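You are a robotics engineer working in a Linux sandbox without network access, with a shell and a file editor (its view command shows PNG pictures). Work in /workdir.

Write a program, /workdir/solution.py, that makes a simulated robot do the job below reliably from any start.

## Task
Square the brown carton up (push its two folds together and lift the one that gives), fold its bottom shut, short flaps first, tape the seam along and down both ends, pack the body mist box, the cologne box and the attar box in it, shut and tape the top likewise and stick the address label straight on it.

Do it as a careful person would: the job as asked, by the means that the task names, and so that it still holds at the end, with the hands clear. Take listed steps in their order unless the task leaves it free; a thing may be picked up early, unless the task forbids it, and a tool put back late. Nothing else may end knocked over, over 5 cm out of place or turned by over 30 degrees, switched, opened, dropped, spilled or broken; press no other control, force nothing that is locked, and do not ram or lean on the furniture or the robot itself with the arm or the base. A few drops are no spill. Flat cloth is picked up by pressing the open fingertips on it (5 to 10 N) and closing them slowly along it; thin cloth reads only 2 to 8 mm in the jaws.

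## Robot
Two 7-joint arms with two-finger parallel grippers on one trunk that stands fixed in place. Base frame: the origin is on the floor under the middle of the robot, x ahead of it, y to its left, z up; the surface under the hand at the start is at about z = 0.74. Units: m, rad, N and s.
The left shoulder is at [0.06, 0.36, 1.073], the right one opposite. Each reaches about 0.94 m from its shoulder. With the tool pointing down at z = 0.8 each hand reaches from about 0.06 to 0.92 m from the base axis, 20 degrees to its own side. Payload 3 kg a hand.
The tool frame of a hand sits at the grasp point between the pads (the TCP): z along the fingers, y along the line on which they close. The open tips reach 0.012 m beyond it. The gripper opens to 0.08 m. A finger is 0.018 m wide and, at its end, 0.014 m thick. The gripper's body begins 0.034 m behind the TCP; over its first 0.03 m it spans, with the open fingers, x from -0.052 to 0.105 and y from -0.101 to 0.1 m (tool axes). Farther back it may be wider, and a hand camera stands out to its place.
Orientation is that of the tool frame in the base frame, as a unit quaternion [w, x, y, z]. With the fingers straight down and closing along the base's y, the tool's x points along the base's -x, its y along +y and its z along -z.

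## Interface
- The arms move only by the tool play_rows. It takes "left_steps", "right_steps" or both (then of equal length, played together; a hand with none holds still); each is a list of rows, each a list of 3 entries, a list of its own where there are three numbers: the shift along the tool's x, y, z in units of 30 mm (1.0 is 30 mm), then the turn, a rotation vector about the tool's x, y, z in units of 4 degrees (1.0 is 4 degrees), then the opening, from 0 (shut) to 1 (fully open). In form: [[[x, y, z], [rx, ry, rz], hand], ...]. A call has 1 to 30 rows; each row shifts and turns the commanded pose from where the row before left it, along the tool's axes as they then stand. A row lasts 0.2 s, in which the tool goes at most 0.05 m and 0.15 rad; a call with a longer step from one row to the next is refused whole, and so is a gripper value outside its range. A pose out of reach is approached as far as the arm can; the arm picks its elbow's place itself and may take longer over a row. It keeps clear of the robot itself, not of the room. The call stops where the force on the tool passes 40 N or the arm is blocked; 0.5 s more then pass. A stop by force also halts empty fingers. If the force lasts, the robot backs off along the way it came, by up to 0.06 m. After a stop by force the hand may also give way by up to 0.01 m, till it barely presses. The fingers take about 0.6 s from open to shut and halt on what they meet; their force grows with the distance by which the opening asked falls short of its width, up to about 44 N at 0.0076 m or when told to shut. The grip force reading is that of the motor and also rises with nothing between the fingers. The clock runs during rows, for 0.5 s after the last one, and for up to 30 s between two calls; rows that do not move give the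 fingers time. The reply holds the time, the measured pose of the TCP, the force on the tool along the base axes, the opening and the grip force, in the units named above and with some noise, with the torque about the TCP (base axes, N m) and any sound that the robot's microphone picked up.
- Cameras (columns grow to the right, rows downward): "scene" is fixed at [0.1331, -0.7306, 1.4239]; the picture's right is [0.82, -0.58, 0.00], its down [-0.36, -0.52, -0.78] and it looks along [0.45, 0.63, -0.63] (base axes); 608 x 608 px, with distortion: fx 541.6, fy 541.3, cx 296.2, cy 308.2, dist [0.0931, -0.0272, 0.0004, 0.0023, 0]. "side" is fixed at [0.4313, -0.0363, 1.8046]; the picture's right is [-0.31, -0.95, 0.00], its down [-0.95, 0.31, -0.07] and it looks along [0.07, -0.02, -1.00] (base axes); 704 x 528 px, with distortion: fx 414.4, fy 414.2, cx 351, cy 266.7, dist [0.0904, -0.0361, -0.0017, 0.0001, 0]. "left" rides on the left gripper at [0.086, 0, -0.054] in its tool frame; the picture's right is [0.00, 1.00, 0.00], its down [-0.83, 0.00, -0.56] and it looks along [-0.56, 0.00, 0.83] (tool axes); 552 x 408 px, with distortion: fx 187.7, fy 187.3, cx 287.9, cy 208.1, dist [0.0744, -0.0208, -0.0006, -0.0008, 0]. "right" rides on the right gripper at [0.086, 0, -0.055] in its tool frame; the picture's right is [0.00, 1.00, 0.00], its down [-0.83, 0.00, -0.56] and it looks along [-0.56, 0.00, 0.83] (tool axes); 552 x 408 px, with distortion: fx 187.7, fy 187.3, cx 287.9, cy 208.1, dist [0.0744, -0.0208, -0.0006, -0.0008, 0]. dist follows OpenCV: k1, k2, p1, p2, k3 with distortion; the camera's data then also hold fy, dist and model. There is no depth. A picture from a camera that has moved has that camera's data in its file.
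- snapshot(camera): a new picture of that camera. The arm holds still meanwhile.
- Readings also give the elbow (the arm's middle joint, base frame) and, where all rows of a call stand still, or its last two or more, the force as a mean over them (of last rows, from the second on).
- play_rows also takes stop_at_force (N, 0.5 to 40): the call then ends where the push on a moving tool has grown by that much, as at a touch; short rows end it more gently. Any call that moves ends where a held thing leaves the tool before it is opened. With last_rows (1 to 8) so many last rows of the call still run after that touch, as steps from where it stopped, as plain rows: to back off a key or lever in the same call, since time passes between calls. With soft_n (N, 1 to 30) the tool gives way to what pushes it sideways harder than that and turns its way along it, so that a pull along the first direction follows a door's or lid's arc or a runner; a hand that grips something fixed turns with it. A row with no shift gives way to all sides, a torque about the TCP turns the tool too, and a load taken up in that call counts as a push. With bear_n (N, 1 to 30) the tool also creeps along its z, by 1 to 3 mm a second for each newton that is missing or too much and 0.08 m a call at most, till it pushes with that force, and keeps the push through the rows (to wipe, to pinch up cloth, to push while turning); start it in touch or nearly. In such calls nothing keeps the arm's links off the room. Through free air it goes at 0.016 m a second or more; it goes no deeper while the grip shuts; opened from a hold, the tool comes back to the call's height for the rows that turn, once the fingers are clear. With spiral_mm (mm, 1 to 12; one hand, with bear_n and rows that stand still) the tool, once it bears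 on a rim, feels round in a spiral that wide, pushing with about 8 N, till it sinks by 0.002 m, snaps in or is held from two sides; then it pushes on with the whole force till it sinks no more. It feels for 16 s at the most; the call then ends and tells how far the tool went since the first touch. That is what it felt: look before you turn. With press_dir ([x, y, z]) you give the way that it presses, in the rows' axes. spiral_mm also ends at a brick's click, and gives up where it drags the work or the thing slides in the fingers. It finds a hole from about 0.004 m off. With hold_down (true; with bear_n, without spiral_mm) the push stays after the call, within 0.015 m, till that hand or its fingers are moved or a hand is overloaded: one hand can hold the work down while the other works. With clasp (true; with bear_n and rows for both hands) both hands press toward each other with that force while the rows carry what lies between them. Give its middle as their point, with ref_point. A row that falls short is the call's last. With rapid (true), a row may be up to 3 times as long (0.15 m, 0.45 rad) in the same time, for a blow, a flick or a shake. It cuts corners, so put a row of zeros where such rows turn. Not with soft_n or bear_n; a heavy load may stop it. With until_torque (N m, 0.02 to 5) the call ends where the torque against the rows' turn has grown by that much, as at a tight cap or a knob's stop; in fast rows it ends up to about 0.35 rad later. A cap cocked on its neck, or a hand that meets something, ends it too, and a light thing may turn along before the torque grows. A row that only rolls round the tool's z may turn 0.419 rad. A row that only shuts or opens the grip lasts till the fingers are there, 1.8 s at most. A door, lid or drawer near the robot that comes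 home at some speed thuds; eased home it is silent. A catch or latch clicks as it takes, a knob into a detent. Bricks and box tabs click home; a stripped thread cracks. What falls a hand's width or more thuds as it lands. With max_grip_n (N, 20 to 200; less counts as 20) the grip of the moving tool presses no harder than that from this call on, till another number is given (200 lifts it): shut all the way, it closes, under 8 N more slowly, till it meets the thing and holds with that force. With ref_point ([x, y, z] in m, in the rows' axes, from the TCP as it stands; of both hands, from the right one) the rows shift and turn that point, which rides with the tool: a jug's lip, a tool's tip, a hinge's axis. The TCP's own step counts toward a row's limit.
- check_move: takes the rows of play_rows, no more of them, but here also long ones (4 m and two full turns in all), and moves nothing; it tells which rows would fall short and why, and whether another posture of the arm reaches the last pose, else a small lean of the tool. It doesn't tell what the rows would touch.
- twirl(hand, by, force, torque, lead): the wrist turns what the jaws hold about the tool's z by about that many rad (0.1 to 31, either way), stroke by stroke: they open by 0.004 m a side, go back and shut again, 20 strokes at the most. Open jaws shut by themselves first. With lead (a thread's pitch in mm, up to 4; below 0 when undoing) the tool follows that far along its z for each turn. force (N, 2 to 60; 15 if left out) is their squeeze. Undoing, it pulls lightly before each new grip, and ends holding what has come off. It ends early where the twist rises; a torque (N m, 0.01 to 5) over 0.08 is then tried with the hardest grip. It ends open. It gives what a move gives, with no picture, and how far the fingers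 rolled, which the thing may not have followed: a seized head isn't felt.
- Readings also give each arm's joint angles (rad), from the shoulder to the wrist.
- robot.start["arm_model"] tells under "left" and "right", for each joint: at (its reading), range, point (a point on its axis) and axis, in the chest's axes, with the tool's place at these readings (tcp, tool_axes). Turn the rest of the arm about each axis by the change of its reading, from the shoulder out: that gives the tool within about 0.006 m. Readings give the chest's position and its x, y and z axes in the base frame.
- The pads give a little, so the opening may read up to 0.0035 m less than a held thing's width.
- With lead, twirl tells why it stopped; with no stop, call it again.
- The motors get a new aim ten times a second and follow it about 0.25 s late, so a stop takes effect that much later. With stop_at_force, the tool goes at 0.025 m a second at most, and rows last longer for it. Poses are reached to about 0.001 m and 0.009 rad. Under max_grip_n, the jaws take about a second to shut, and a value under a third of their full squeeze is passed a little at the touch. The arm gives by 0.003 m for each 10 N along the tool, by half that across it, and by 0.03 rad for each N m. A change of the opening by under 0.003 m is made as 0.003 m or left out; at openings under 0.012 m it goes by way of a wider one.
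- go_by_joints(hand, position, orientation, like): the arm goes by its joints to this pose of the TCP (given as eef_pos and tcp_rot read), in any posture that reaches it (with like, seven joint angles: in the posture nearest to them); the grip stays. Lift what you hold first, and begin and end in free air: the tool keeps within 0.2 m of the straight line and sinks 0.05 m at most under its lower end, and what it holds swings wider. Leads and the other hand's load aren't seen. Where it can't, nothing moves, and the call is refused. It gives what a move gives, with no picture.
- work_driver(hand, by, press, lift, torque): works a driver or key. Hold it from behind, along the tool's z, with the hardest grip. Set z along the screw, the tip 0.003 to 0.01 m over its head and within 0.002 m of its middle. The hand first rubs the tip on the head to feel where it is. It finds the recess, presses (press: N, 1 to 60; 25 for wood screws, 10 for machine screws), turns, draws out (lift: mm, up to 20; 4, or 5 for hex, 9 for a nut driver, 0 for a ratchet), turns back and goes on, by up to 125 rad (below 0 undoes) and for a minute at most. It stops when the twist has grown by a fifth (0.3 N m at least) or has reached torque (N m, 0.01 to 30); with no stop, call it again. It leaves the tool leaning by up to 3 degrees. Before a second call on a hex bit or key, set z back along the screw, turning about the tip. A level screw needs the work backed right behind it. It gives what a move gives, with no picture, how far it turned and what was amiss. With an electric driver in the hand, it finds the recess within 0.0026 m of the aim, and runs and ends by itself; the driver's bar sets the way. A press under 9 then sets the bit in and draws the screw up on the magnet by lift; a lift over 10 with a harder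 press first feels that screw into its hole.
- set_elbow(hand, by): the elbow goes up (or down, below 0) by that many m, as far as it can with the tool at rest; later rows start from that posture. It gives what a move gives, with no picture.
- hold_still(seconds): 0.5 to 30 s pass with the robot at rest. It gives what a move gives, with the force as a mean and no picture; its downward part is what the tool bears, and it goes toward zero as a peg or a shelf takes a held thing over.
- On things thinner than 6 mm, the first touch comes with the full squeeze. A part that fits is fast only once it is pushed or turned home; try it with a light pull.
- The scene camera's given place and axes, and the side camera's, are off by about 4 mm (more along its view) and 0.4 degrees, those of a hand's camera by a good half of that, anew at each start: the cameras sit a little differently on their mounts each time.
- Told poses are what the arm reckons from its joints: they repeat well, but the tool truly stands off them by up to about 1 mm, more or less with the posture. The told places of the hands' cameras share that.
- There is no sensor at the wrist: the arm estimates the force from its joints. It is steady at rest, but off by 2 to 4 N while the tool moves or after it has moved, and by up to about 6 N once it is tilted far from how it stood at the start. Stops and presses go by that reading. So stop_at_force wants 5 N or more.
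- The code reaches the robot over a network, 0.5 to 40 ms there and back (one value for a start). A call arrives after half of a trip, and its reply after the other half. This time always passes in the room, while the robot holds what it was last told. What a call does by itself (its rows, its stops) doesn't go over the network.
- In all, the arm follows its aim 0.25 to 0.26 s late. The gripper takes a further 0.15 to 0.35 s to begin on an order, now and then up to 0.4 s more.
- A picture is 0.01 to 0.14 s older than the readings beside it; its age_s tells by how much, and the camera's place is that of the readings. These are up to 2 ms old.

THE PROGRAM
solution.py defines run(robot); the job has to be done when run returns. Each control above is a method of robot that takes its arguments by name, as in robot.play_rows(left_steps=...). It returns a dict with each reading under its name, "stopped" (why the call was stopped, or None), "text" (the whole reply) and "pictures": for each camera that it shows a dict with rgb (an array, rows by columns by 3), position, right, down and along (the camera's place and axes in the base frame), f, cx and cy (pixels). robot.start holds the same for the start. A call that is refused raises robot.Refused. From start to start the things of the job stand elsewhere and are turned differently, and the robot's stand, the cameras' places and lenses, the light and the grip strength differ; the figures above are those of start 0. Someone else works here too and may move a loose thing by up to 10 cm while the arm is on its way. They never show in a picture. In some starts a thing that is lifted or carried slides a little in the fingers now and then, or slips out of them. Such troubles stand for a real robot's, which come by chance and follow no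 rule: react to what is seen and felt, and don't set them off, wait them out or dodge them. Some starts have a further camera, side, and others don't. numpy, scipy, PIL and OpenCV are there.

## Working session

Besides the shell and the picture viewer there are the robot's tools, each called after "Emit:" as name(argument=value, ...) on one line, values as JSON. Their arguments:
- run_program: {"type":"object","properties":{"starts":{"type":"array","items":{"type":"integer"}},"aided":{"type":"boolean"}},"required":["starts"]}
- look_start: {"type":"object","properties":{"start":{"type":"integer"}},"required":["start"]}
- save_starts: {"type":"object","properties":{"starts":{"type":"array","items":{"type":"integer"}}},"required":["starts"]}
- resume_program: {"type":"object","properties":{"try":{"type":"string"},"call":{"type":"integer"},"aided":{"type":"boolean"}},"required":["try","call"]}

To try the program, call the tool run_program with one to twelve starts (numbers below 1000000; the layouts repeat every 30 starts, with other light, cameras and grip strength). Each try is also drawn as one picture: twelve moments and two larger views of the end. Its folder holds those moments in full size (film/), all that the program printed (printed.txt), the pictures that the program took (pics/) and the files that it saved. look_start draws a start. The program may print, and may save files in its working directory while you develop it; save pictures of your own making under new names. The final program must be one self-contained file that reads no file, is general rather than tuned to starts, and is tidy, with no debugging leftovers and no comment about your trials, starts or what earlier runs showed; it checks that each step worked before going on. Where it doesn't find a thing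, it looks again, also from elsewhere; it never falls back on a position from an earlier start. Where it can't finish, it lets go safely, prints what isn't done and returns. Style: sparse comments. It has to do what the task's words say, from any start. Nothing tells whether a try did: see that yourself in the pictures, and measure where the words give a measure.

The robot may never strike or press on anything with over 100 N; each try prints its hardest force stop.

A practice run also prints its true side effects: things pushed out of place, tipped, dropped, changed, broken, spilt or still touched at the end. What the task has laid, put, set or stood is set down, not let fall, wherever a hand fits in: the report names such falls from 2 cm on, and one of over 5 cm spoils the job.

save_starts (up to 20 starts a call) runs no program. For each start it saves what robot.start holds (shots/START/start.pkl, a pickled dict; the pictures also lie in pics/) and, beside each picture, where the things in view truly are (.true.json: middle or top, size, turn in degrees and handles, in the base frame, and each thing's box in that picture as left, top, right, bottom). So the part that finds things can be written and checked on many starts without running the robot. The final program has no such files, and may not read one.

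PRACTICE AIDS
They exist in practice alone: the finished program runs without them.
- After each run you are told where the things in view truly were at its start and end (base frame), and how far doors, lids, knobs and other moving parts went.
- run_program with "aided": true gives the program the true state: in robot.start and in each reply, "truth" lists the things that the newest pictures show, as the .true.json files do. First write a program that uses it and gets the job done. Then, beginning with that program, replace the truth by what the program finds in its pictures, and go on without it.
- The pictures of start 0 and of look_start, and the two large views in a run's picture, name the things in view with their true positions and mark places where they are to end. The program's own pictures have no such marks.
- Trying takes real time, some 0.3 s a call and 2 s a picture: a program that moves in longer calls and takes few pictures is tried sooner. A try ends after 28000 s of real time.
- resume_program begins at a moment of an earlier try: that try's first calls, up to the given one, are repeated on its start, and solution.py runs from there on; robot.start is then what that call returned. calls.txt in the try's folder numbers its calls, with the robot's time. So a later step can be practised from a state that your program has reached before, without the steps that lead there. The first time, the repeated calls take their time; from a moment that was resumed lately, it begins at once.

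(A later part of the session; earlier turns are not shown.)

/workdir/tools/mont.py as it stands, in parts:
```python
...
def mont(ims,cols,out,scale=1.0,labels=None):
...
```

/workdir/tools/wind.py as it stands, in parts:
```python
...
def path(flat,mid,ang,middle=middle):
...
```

View /workdir/tmp/a.png

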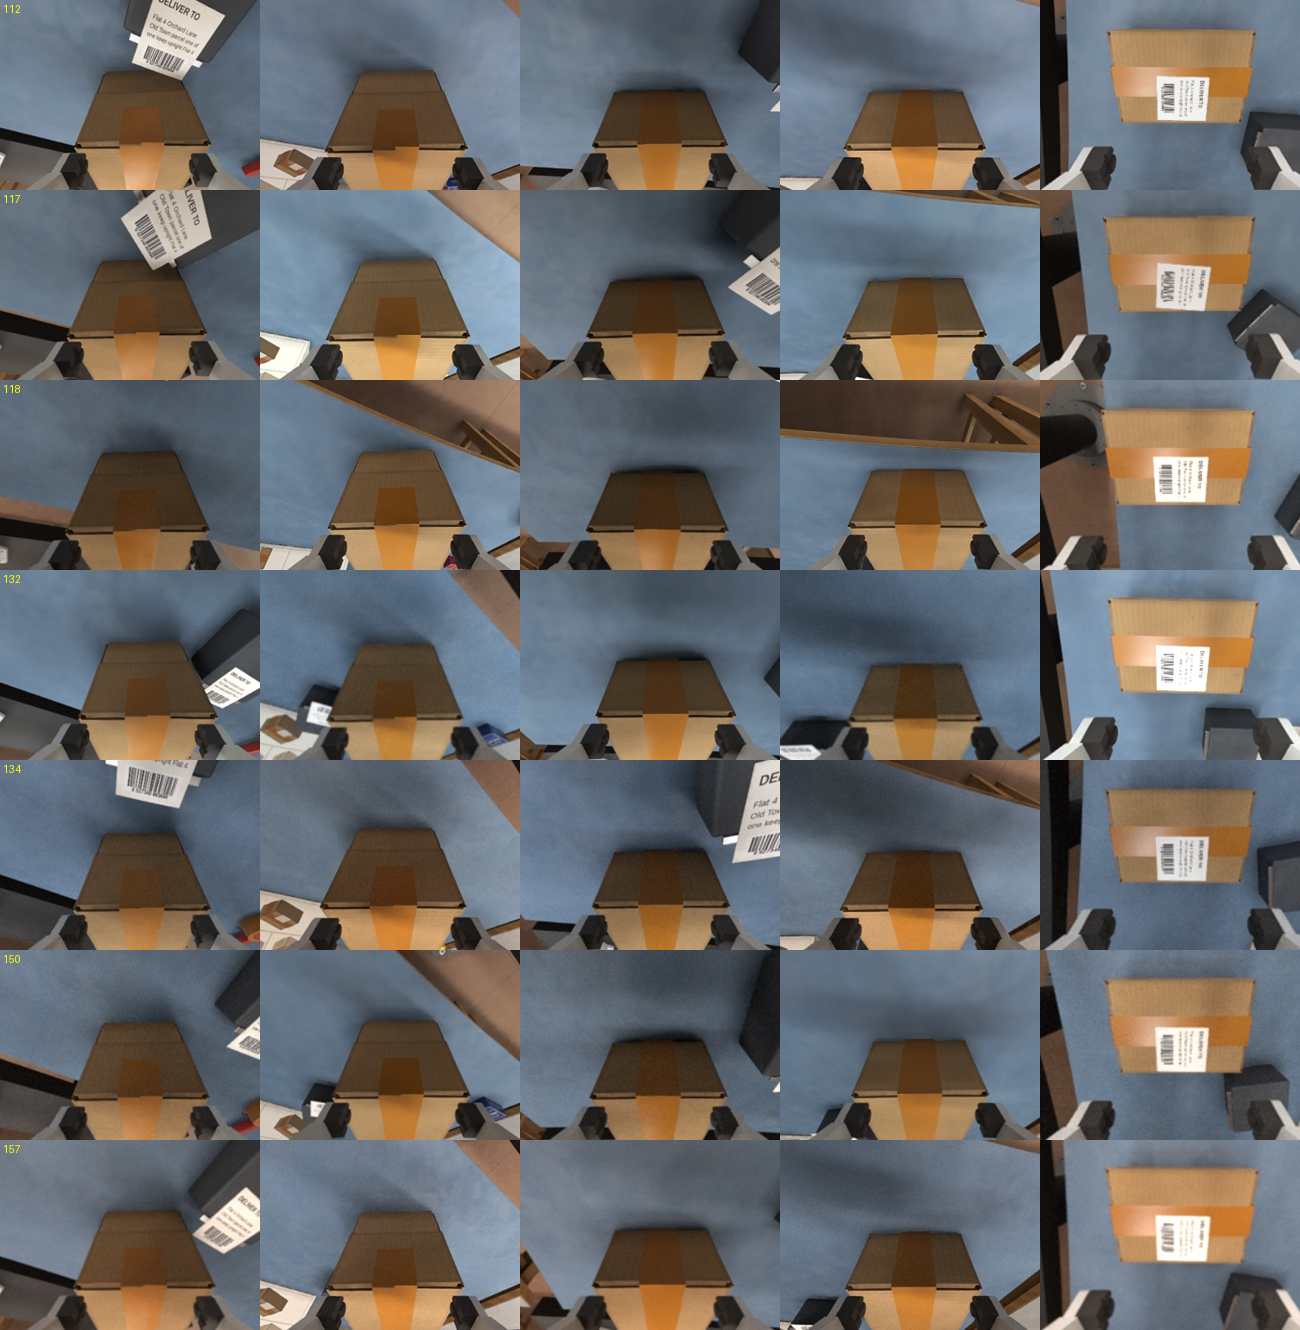

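View /workdir/tmp/b.png

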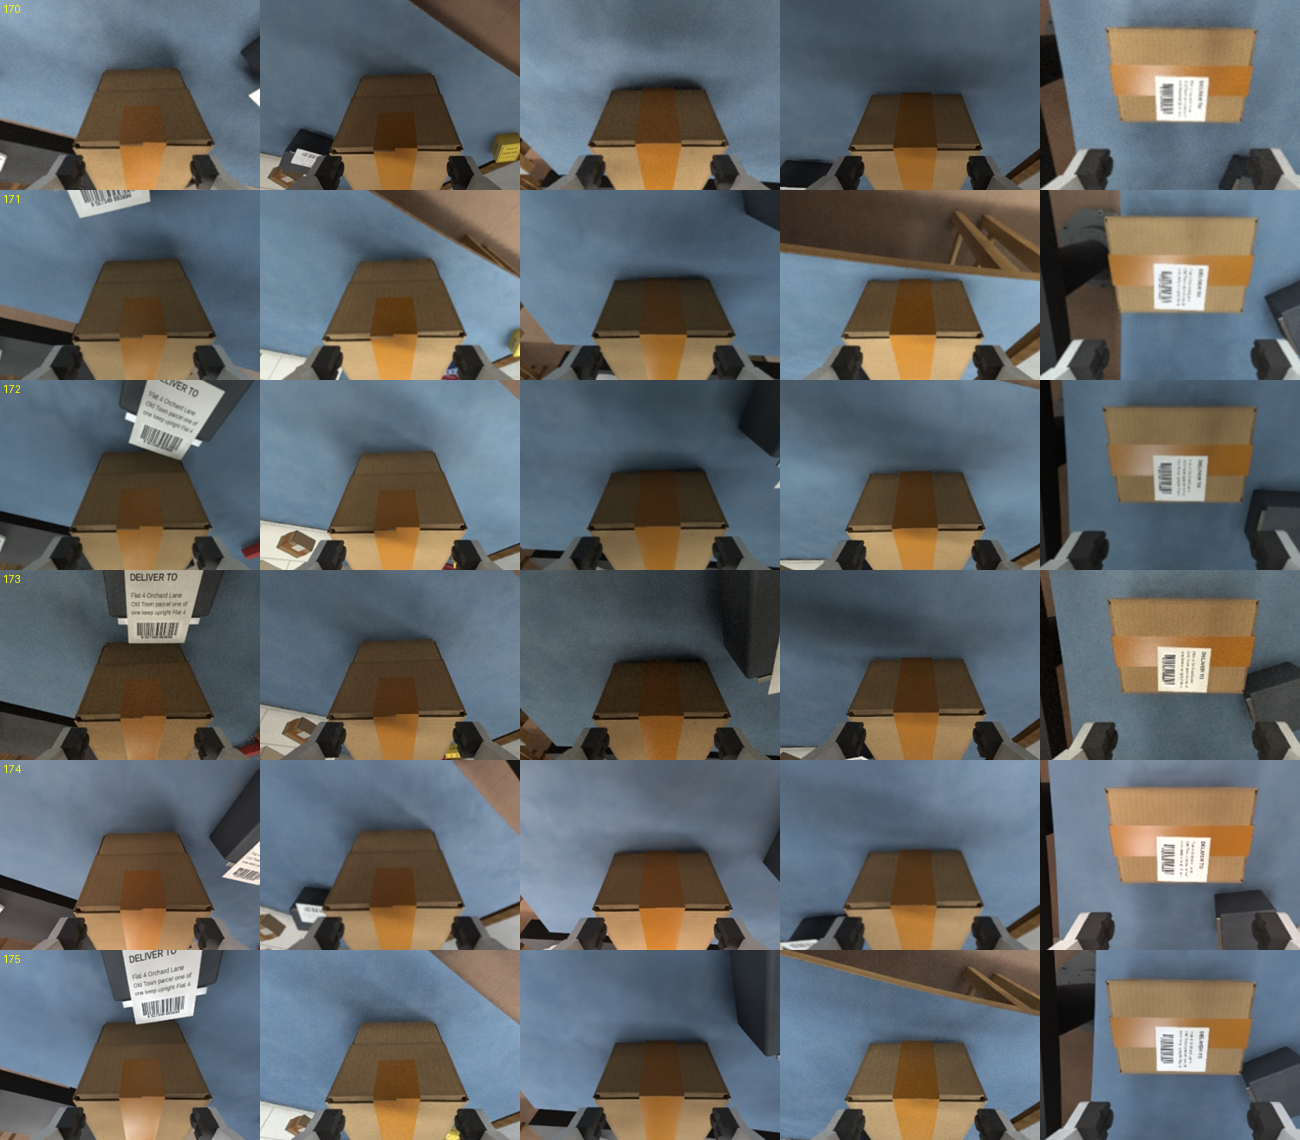

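View /workdir/tmp/c.png

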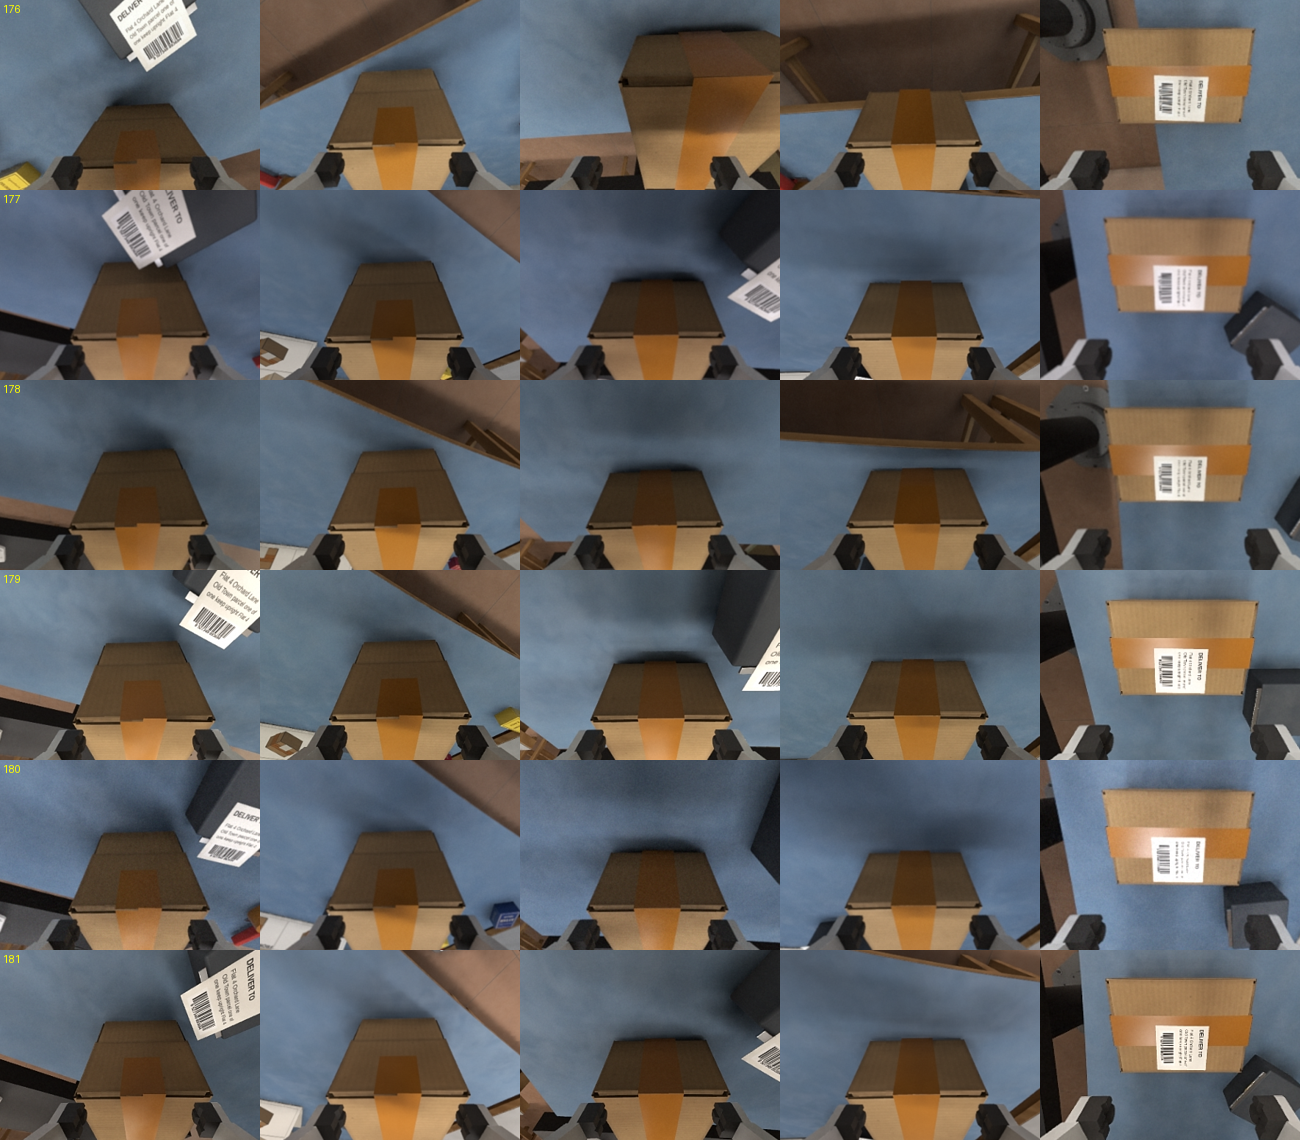

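View /workdir/tmp/d.png

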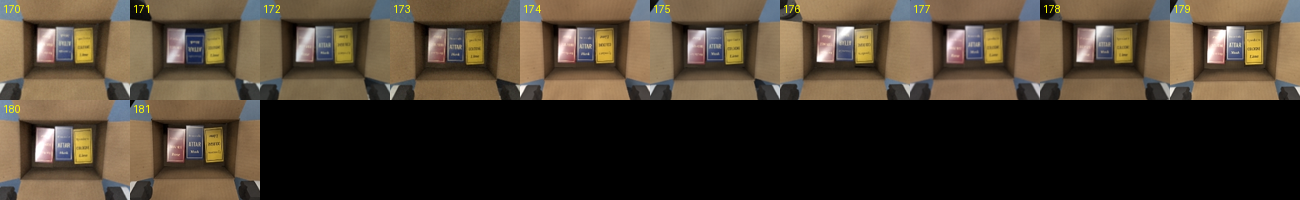

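View /workdir/tmp/e.png

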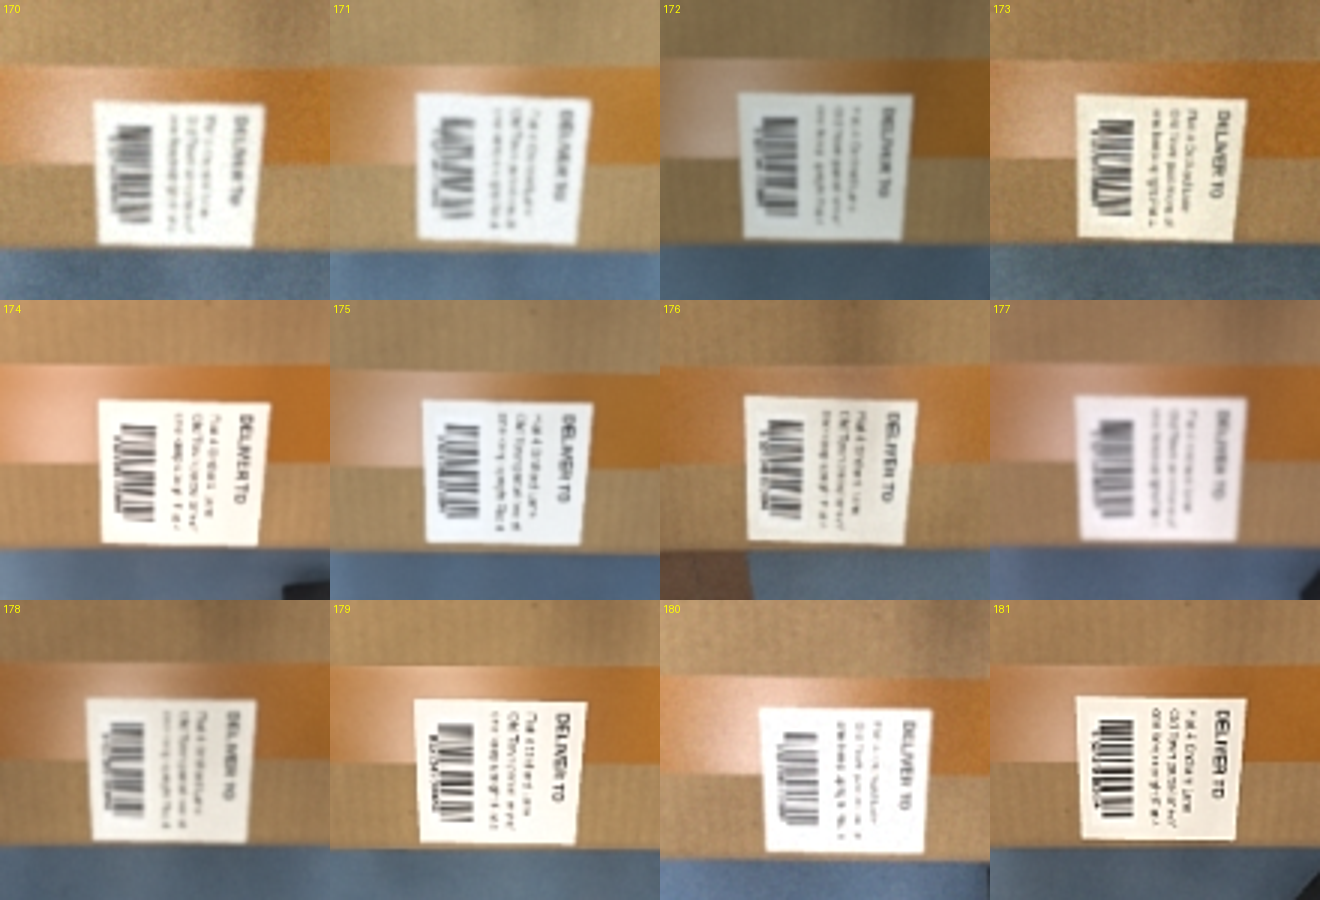

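```bash
cd /workdir && cat > tmp/sq.py <<'E'
import glob,sys,json
for r in sys.argv[1:]:
    P=sorted(glob.glob(r+'/pics/*.json'),key=lambda f:int(f.split('/')[-1].split('_')[0]))
    out=[]
    for f in P:
        n,c=f.split('/')[-1][:-5].split('_')[:2]
        if c not in('left','right') or int(n)<120: continue
        p=json.load(open(f))['position']
        out.append(f"{int(n)}{c[0]}({p[0]*100:.0f},{p[1]*100:.0f},{p[2]*100:.0f})")
    print(r[-3:],' '.join(out))
E
python3 tmp/sq.py runs/093_start1{74,75,76,77,78,80,81} runs/092_start118; grep -n "def attempt" -A32 solution.py; sed -n 1,12p tools/mont.py
```

```text
174 141l(51,29,114) 142r(51,-25,114) 153l(50,29,114) 154r(51,-25,114) 156l(50,29,114) 157r(50,-25,114) 176l(50,29,114) 177r(50,-25,114) 189r(51,-30,114) 191r(63,-23,114) 194r(38,-70,96) 198r(38,-70,87) 206r(67,13,123) 255l(61,16,99) 260r(25,-11,99) 265r(38,-70,96) 269l(51,29,114) 270r(51,-25,114) 292l(51,32,114) 293r(52,-22,114) 304l(55,32,114) 305r(56,-22,114) 320l(55,32,114) 321r(56,-22,114) 326l(82,43,97) 329l(82,43,88) 344l(46,8,111) 348l(70,43,97) 351l(70,44,88) 366l(46,8,111) 370l(67,19,97) 373l(67,19,88) 388l(46,8,111) 392l(56,32,114) 393r(56,-22,114) 404l(55,32,114) 405r(56,-22,114) 412l(56,32,114) 413r(56,-22,114) 415l(55,32,114) 416r(56,-22,114) 426l(55,38,114) 427r(55,-16,114) 443l(55,38,114) 444r(55,-16,114) 455r(55,-20,114) 458r(67,-14,114) 461r(38,-70,96) 464r(38,-70,87) 471r(73,11,116) 518l(69,16,92) 524r(25,7,93) 530r(38,-70,96) 534l(55,38,114) 535r(55,-15,114) 539l(45,19,110) 544r(50,-15,100) 557l(45,19,110) 589l(45,19,110)
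175 129l(53,23,114) 130r(53,-31,114) 141l(53,23,114) 142r(53,-31,114) 144l(52,23,114) 145r(53,-31,114) 156l(55,23,114) 157r(55,-31,114) 176l(55,23,114) 177r(55,-31,114) 190r(55,-36,114) 192r(67,-29,114) 196r(45,-61,96) 199r(45,-61,87) 208r(72,5,123) 260l(66,8,99) 266r(27,-15,99) 270r(45,-61,96) 272r(46,-60,96) 276l(54,23,114) 277r(55,-31,114) 298l(54,38,114) 299r(55,-16,114) 310l(58,39,114) 311r(58,-15,114) 325l(57,39,114) 326r(58,-15,114) 330l(82,49,97) 333l(82,49,88) 348l(46,15,111) 352l(70,46,97) 355l(70,46,88) 370l(46,15,111) 374l(79,34,97) 377l(79,34,88) 392l(46,15,111) 396l(47,24,111) 399l(57,39,114) 400r(57,-14,114) 402l(42,20,120) 403r(42,-36,120) 406l(56,36,120) 407r(56,-56,120) 411l(78,34,97) 414l(79,34,88) 429l(46,15,111) 432l(57,39,114) 433r(57,-15,114) 441l(57,40,114) 442r(57,-14,114) 450l(57,39,114) 451r(57,-14,114) 453l(57,40,114) 454r(57,-14,114) 464l(52,42,114) 465r(52,-12,114) 482l(52,42,114) 483r(52,-12,114) 495r(52,-17,114) 497r(64,-10,114) 500r(46,-60,96) 503r(46,-60,87) 510r(71,16,116) 563l(66,20,93) 570r(22,10,92) 574r(46,-60,96) 576r(47,-60,96) 580l(52,42,114) 581r(52,-12,114) 585l(42,23,110) 590r(56,-6,100) 604l(42,23,110) 639l(42,23,110)
176 127l(68,19,114) 128r(68,-35,114) 130l(68,19,114) 131r(68,-35,114) 142l(68,31,114) 143r(68,-23,114) 164l(68,31,114) 165r(68,-23,114) 178r(68,-28,114) 180r(68,-21,114) 185r(69,-54,96) 188r(69,-54,87) 197r(87,-12,123) 245l(84,-4,102) 251r(45,14,99) 255r(69,-54,96) 259l(68,31,114) 260r(68,-23,114) 274l(68,19,114) 275r(68,-35,114) 297l(68,19,114) 298r(68,-35,114) 308l(68,41,114) 309r(68,-13,114) 325l(68,41,114) 326r(68,-13,114) 331l(73,45,97) 334l(74,45,88) 349l(58,16,111) 353l(70,49,97) 356l(70,49,88) 371l(58,16,111) 375l(52,45,97) 378l(52,45,88) 392l(58,17,111) 396l(68,41,114) 397r(68,-13,114) 406l(68,41,114) 407r(68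,-13,114) 415l(68,41,114) 416r(68,-13,114) 418l(68,41,114) 419r(68,-13,114) 429l(67,12,114) 430r(67,-42,114) 447l(67,12,114) 448r(67,-42,114) 463r(67,-47,114) 465r(68,-40,114) 469r(69,-54,96) 472r(69,-54,87) 487l(67,12,115) 488r(67,-42,114) 490l(42,20,120) 491r(42,-36,120) 493l(56,36,120) 494r(56,-56,120) 496l(62,10,120) 497r(62,-25,120) 499l(40,-0,120) 500r(40,-65,120) 520l(42,20,120) 521r(42,-36,120) 523l(56,36,120) 524r(56,-56,120) 526l(62,10,120) 527r(62,-25,120) 529l(40,-0,120) 530r(40,-65,120) 534l(67,12,114) 535r(67,-42,114) 550r(67,-47,114) 552r(68,-40,114) 556r(69,-54,96) 559r(69,-53,87) 568r(84,-23,116) 618l(74,-12,93) 623r(36,-13,92) 628r(69,-54,96) 632l(67,12,114) 633r(67,-42,114) 637l(60,-7,110) 642r(72,-13,100) 656l(60,-7,110) 691l(60,-7,110)
177 126l(54,23,114) 127r(54,-31,114) 137l(54,23,114) 138r(54,-30,114) 141l(54,23,114) 142r(54,-30,114) 152l(55,23,114) 153r(55,-31,114) 173l(55,23,114) 174r(55,-31,114) 187r(55,-36,114) 189r(67,-29,114) 193r(44,-55,96) 196r(45,-55,87) 205r(72,4,123) 258l(67,7,99) 263r(27,-16,99) 267r(45,-55,96) 269r(46,-55,96) 274l(55,22,114) 275r(55,-31,114) 296l(56,40,114) 297r(56,-14,114) 308l(59,39,114) 309r(59,-15,114) 323l(58,39,114) 324r(59,-15,114) 329l(82,48,97) 332l(82,49,88) 346l(48,15,111) 351l(73,43,97) 354l(73,43,88) 369l(48,15,111) 374l(48,23,111) 377l(59,39,114) 378r(59,-15,114) 380l(42,20,120) 381r(42,-36,120) 383l(56,36,120) 384r(56,-56,120) 388l(70,41,97) 391l(70,41,88) 406l(48,15,111) 410l(88,19,97) 413l(88,18,88) 428l(48,15,111) 431l(59,39,114) 432r(59,-15,114) 441l(58,39,114) 442r(59,-15,114) 449l(59,39,114) 450r(59,-15,114) 452l(58,39,114) 453r(59,-15,114) 464l(56,42,114) 465r(56,-12,114) 481l(56,42,114) 482r(56,-12,114) 495r(56,-17,114) 498r(68,-10,114) 501r(46,-55,96) 504r(46,-55,87) 512r(74,11,116) 562l(71,16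,92) 568r(26,13,92) 572r(46,-55,96) 574r(47,-55,96) 579l(56,42,114) 580r(56,-12,114) 584l(47,23,110) 590r(52,7,100) 604l(47,23,110) 636l(47,23,110)
178 120l(59,17,114) 121r(59,-37,114) 132l(59,17,114) 133r(59,-37,114) 135l(59,17,114) 136r(59,-37,114) 147l(59,17,114) 148r(59,-37,114) 166l(59,17,114) 167r(59,-37,114) 181r(59,-42,114) 183r(68,-35,114) 186r(55,-60,96) 190r(55,-60,87) 197r(77,-6,123) 250l(72,-2,99) 256r(30,-18,99) 260r(55,-60,96) 262r(56,-60,96) 266l(59,17,114) 267r(59,-37,114) 288l(61,34,114) 289r(62,-20,114) 300l(61,34,114) 301r(61,-20,114) 315l(61,34,114) 316r(61,-20,114) 321l(82,43,97) 324l(82,43,88) 338l(51,10,111) 344l(53,18,111) 347l(61,33,114) 348r(61,-20,114) 350l(42,20,120) 351r(42,-36,120) 353l(56,36,120) 354r(56,-56,120) 358l(82,43,97) 361l(82,44,88) 376l(51,10,111) 380l(38,23,97) 385l(55,40,88) 399l(51,10,111) 405l(79,29,97) 408l(79,29,88) 422l(51,10,111) 425l(61,34,114) 426r(61,-20,114) 435l(61,34,114) 436r(61,-20,114) 444l(61,34,114) 445r(61,-20,114) 447l(61,34,114) 448r(61,-20,114) 458l(58,37,114) 459r(59,-17,114) 476l(58,37,114) 477r(59,-17,114) 489r(59,-22,114) 491r(68,-15,114) 494r(56,-60,96) 497r(56,-60,87) 504r(77,6,116) 551l(73,11,92) 559r(28,9,93) 563r(56,-60,96) 565r(57,-59,96) 569l(58,37,114) 570r(59,-17,114) 574l(50,18,110) 579r(64,-0,100) 593l(50,18,110) 629l(50,18,110)
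180 135l(54,25,114) 136r(54,-29,114) 147l(54,25,114) 148r(54,-29,114) 150l(54,25,114) 151r(54,-29,114) 161l(54,25,114) 162r(54,-29,114) 182l(54,25,114) 183r(54,-29,114) 196r(54,-34,114) 198r(66,-27,114) 201r(35,-52,96) 204r(35,-52,87) 221l(54,25,114) 222r(54,-29,114) 224l(42,20,120) 225r(42,-36,120) 227l(56,36,120) 228r(56,-56,120) 231l(61,10,120) 232r(62,-25,120) 234l(40,-0,120) 235r(40,-65,120) 240l(54,25,114) 241r(54,-29,114) 253r(54,-34,114) 256r(66,-27,114) 259r(34,-55,96) 262r(34,-55,87) 271r(72,6,123) 320l(66,9,99) 326r(26,-13,99) 331r(35,-52,96) 336l(54,25,114) 337r(54,-29,114) 359l(56,34,114) 360r(56,-20,114) 371l(60,34,114) 372r(60,-20,114) 386l(60,34,114) 387r(60,-20,114) 391l(82,48,97) 394l(82,48,88) 409l(50,10,111) 413l(73,42,97) 416l(73,43,88) 431l(50,10,111) 435l(37,28,97) 439l(54,45,88) 454l(50,10,111) 458l(60,34,114) 459r(60,-20,114) 468l(60,34,114) 469r(60,-20,114) 476l(60,34,114) 477r(60,-20,114) 479l(60,34,114) 480r(60,-20,114) 491l(58,37,114) 492r(59,-17,114) 510l(58,37,114) 511r(58,-17,114) 524r(58,-21,114) 526r(68,-14,114) 529r(36,-52,96) 532r(35,-52,87) 539r(77,7,116) 586l(73,12,92) 593r(28,9,93) 598r(36,-52,96) 602l(58,37,114) 603r(58,-16,114) 607l(50,18,110) 612r(53,-13,100) 625l(50,18,110) 660l(50,18,110)
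181 128l(51,28,114) 129r(51,-26,114) 139l(50,28,114) 140r(51,-25,114) 143l(51,28,114) 144r(51,-25,114) 154l(51,28,114) 155r(51,-26,114) 175l(51,28,114) 176r(51,-26,114) 189r(51,-31,114) 191r(63,-24,114) 194r(47,-61,96) 198r(47,-62,87) 205r(68,12,123) 257l(62,14,99) 262r(25,-12,99) 267r(47,-61,96) 271l(51,28,114) 272r(51,-26,114) 295l(54,37,114) 296r(55,-17,114) 307l(58,37,114) 308r(58,-17,114) 323l(57,37,114) 324r(58,-17,114) 328l(82,43,97) 331l(82,44,88) 346l(47,13,111) 350l(70,44,97) 353l(70,44,88) 368l(47,13,111) 372l(88,20,97) 375l(88,20,88) 389l(47,13,111) 393l(48,21,111) 396l(58,37,114) 397r(58,-17,114) 400l(42,20,120) 401r(42,-36,120) 403l(56,36,120) 404r(56,-56,120) 408l(88,20,97) 412l(89,20,88) 427l(47,13,111) 430l(57,37,114) 431r(58,-17,114) 440l(57,37,114) 441r(58,-17,114) 449l(57,37,114) 450r(58,-17,114) 452l(58,37,114) 453r(58,-16,114) 463l(54,40,114) 464r(55,-14,114) 483l(54,40,114) 484r(54,-14,114) 497r(54,-19,114) 499r(66,-12,114) 502r(47,-62,96) 505r(47,-62,87) 512r(73,12,116) 557l(69,17,92) 563r(24,10,93) 567r(47,-62,96) 571l(54,40,114) 572r(54,-13,114) 577l(45,21,110) 582r(51,4,100) 596l(45,21,110) 629l(45,21,110)
118 130l(58,19,114) 131r(59,-34,114) 133l(59,19,114) 134r(59,-34,114) 144l(58,19,114) 145r(59,-35,114) 164l(59,19,114) 165r(59,-35,114) 178r(59,-40,114) 180r(68,-33,114) 184r(55,-60,96) 187r(55,-60,87) 195r(77,-4,123) 252l(72,-0,99) 258r(30,-16,99) 262r(55,-60,96) 264r(56,-60,96) 268l(59,19,114) 269r(59,-35,114) 290l(61,34,114) 291r(61,-20,114) 302l(61,34,114) 303r(61,-20,114) 317l(60,34,114) 318r(61,-20,114) 323l(82,44,97) 326l(82,44,88) 341l(50,10,111) 345l(55,40,97) 348l(55,40,88) 363l(50,10,111) 367l(79,29,97) 370l(79,29,88) 385l(50,10,111) 388l(61,34,114) 389r(61,-20,114) 397l(60,34,114) 398r(61,-20,114) 406l(61,34,114) 407r(61,-20,114)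 409l(61,34,114) 410r(61,-20,114) 421l(59,36,114) 422r(59,-18,114) 440l(59,36,114) 441r(59,-18,114) 455r(59,-23,114) 458r(68,-16,114) 461r(56,-60,96) 464r(56,-60,87) 472r(77,5,116) 524l(59,36,114) 525r(59,-18,114) 527l(42,20,120) 528r(42,-36,120) 530l(56,36,120) 531r(56,-56,120) 533l(61,11,120) 534r(62,-25,120) 536l(40,-0,120) 537r(40,-65,120) 557l(42,20,120) 558r(42,-36,120) 560l(56,36,120) 561r(56,-56,120) 563l(61,10,120) 564r(62,-25,120) 566l(40,-0,120) 567r(40,-65,120) 572l(59,36,114) 573r(59,-18,114) 577l(73,10,92) 583r(29,8,92) 587r(56,-60,96) 591l(59,36,114) 592r(59,-18,114) 596l(50,17,110) 602r(64,-0,100) 615l(50,17,110) 650l(50,17,110)
1413:    def attempt(self, step, tries=6):
1414-        for left in reversed(range(tries)):
1415-            try:
1416-                return step()
1417-            except Failed:
1418-                self.let_go()
1419-                if not left or self.loads:
1420-                    raise
1421-
1422-    def let_go(self):
1423-        for _ in range(4):
1424-            with contextlib.suppress(Failed):
1425-                try:
1426-                    return self.put_down()
1427-                finally:
1428-                    self.back_off()
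1429-
1430-    def put_down(self):
1431-        arms = self.arms
1432-        if self.aloft:
1433-            drop = min(arms.aim[h][2, 3] for h in HANDS) - TABLE - 0.105
1434-            arms.feel(6, **{h: above(arms.aim[h], -drop) for h in HANDS})
1435-            self.aloft = False
1436-        arms.move(**arms.aim, rest=4)
1437-        for hand, (name, width, _) in list(self.loads.items()):
1438-            if arms.width(hand) < width - 0.007:
1439-                self.lost.append(self.loads.pop(hand)[0])
1440-            else:
1441-                arms.rise(hand, level=TABLE + 0.25 if name in BOXES else 1.15)
1442-                self.put(hand, self.homes[name])
1443-
1444-    def back_off(self):
1445-        arms = self.arms
import cv2,numpy as np,sys
def mont(ims,cols,out,scale=1.0,labels=None):
    ims=[cv2.imread(i) if isinstance(i,str) else i for i in ims]
    ims=[np.zeros((10,10,3),np.uint8) if i is None else i for i in ims]
    ims=[cv2.resize(i,None,fx=scale,fy=scale,interpolation=cv2.INTER_AREA if scale<1 else cv2.INTER_CUBIC) for i in ims]
    h=max(i.shape[0] for i in ims); w=max(i.shape[1] for i in ims)
    rows=(len(ims)+cols-1)//cols
    M=np.zeros((rows*h,cols*w,3),np.uint8)
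    for k,i in enumerate(ims):
        r,c=divmod(k,cols); M[r*h:r*h+i.shape[0],c*w:c*w+i.shape[1]]=i
        if labels: cv2.putText(M,str(labels[k]),(c*w+4,r*h+18),0,0.6,(0,255,255),2)
    cv2.imwrite(out,M)
```

```bash
cd /workdir && cat > tmp/m.py <<'E'
import sys,glob; sys.path.insert(0,'tools')
from mont import mont
L=[('093_start175',[(374,'l'),(392,'l'),(411,'l'),(429,'l')]),('093_start177',[(369,'l'),(388,'l')]),('093_start178',[(338,'l'),(358,'l')]),('093_start181',[(389,'l'),(408,'l')]),
('093_start180',[(201,'r'),(235,'r')]),('093_start176',[(469,'r'),(494,'r'),(524,'r'),(628,'r')]),('092_start118',[(461,'r'),(531,'r'),(561,'r'),(587,'r')])]
fs=[];ls=[]
for r,xs in L:
    for n,c in xs:
        fs.append(glob.glob(f'runs/{r}/pics/{n:03d}_{c}*.png')[0]); ls.append(f'{r[-3:]}:{n}{c}')
mont(fs,4,'tmp/f.png',0.58,ls)
E
python3 tmp/m.py; grep -n -E "open\(|pickle|truth|_FAILS|_PEEK|np\.load|imread|imwrite|start [0-9]|run 0" solution.py; grep -n "print(" solution.py; grep -n "^import\|^from" solution.py
```

```text
2073:            print(f"Stopped: {trouble}. Not done: " + "; ".join(name for name, _ in steps[k:]) + ".")
2:import contextlib
3:import functools
4:import itertools
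5:import math
7:import cv2
8:import numpy as np
9:from scipy import ndimage
10:from scipy.spatial.transform import Rotation
```

View /workdir/tmp/f.png

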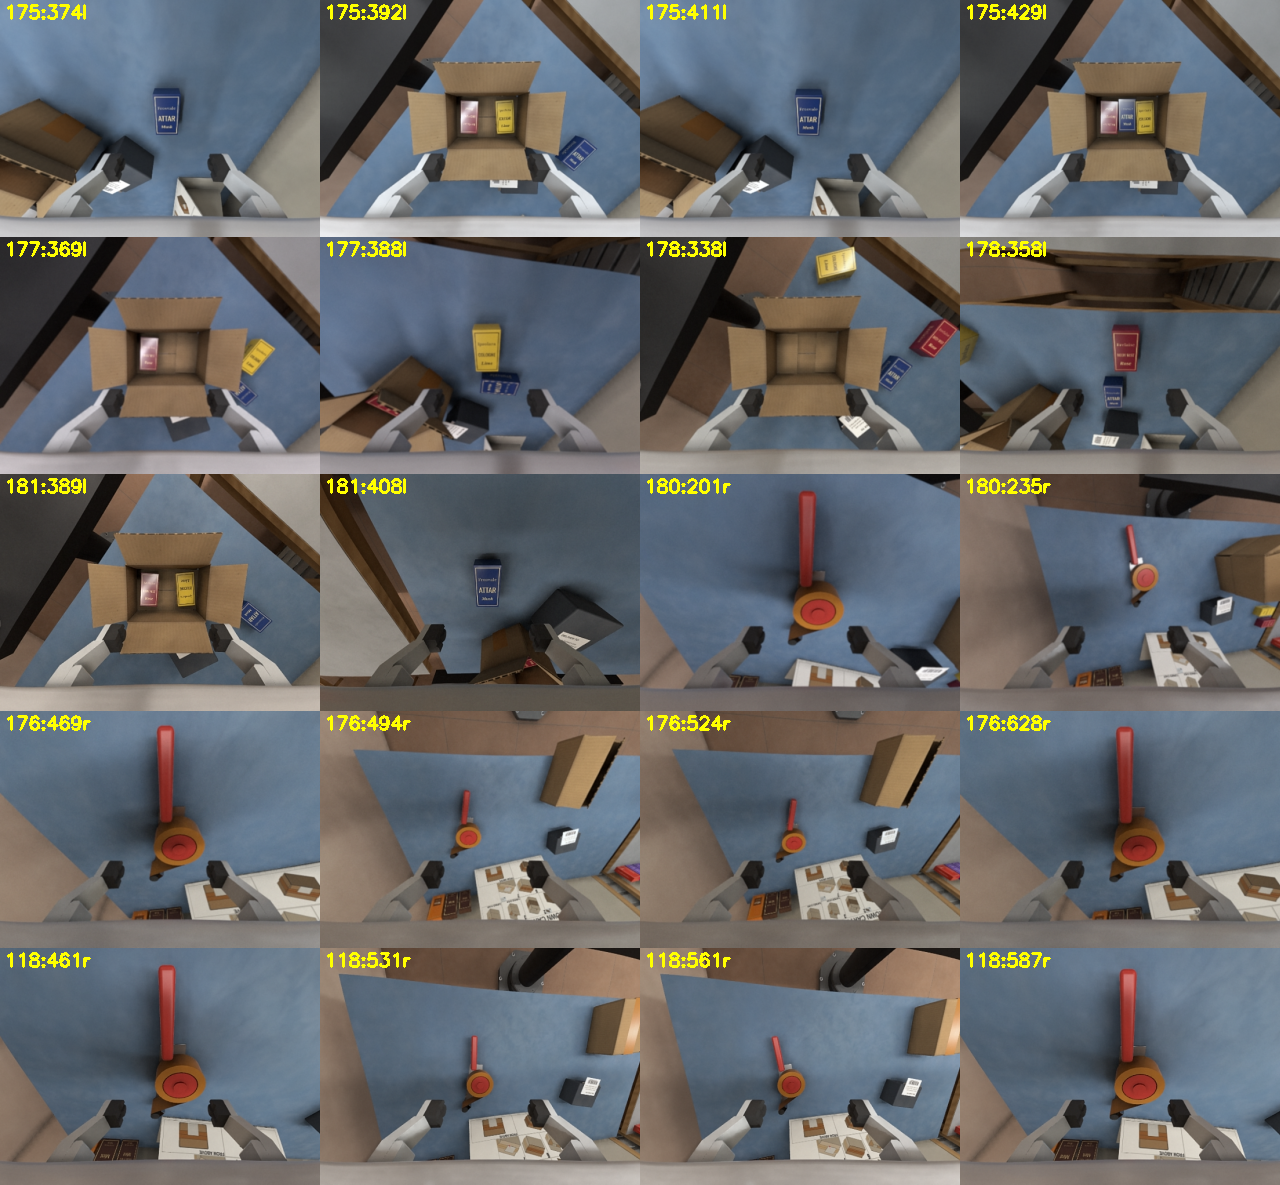

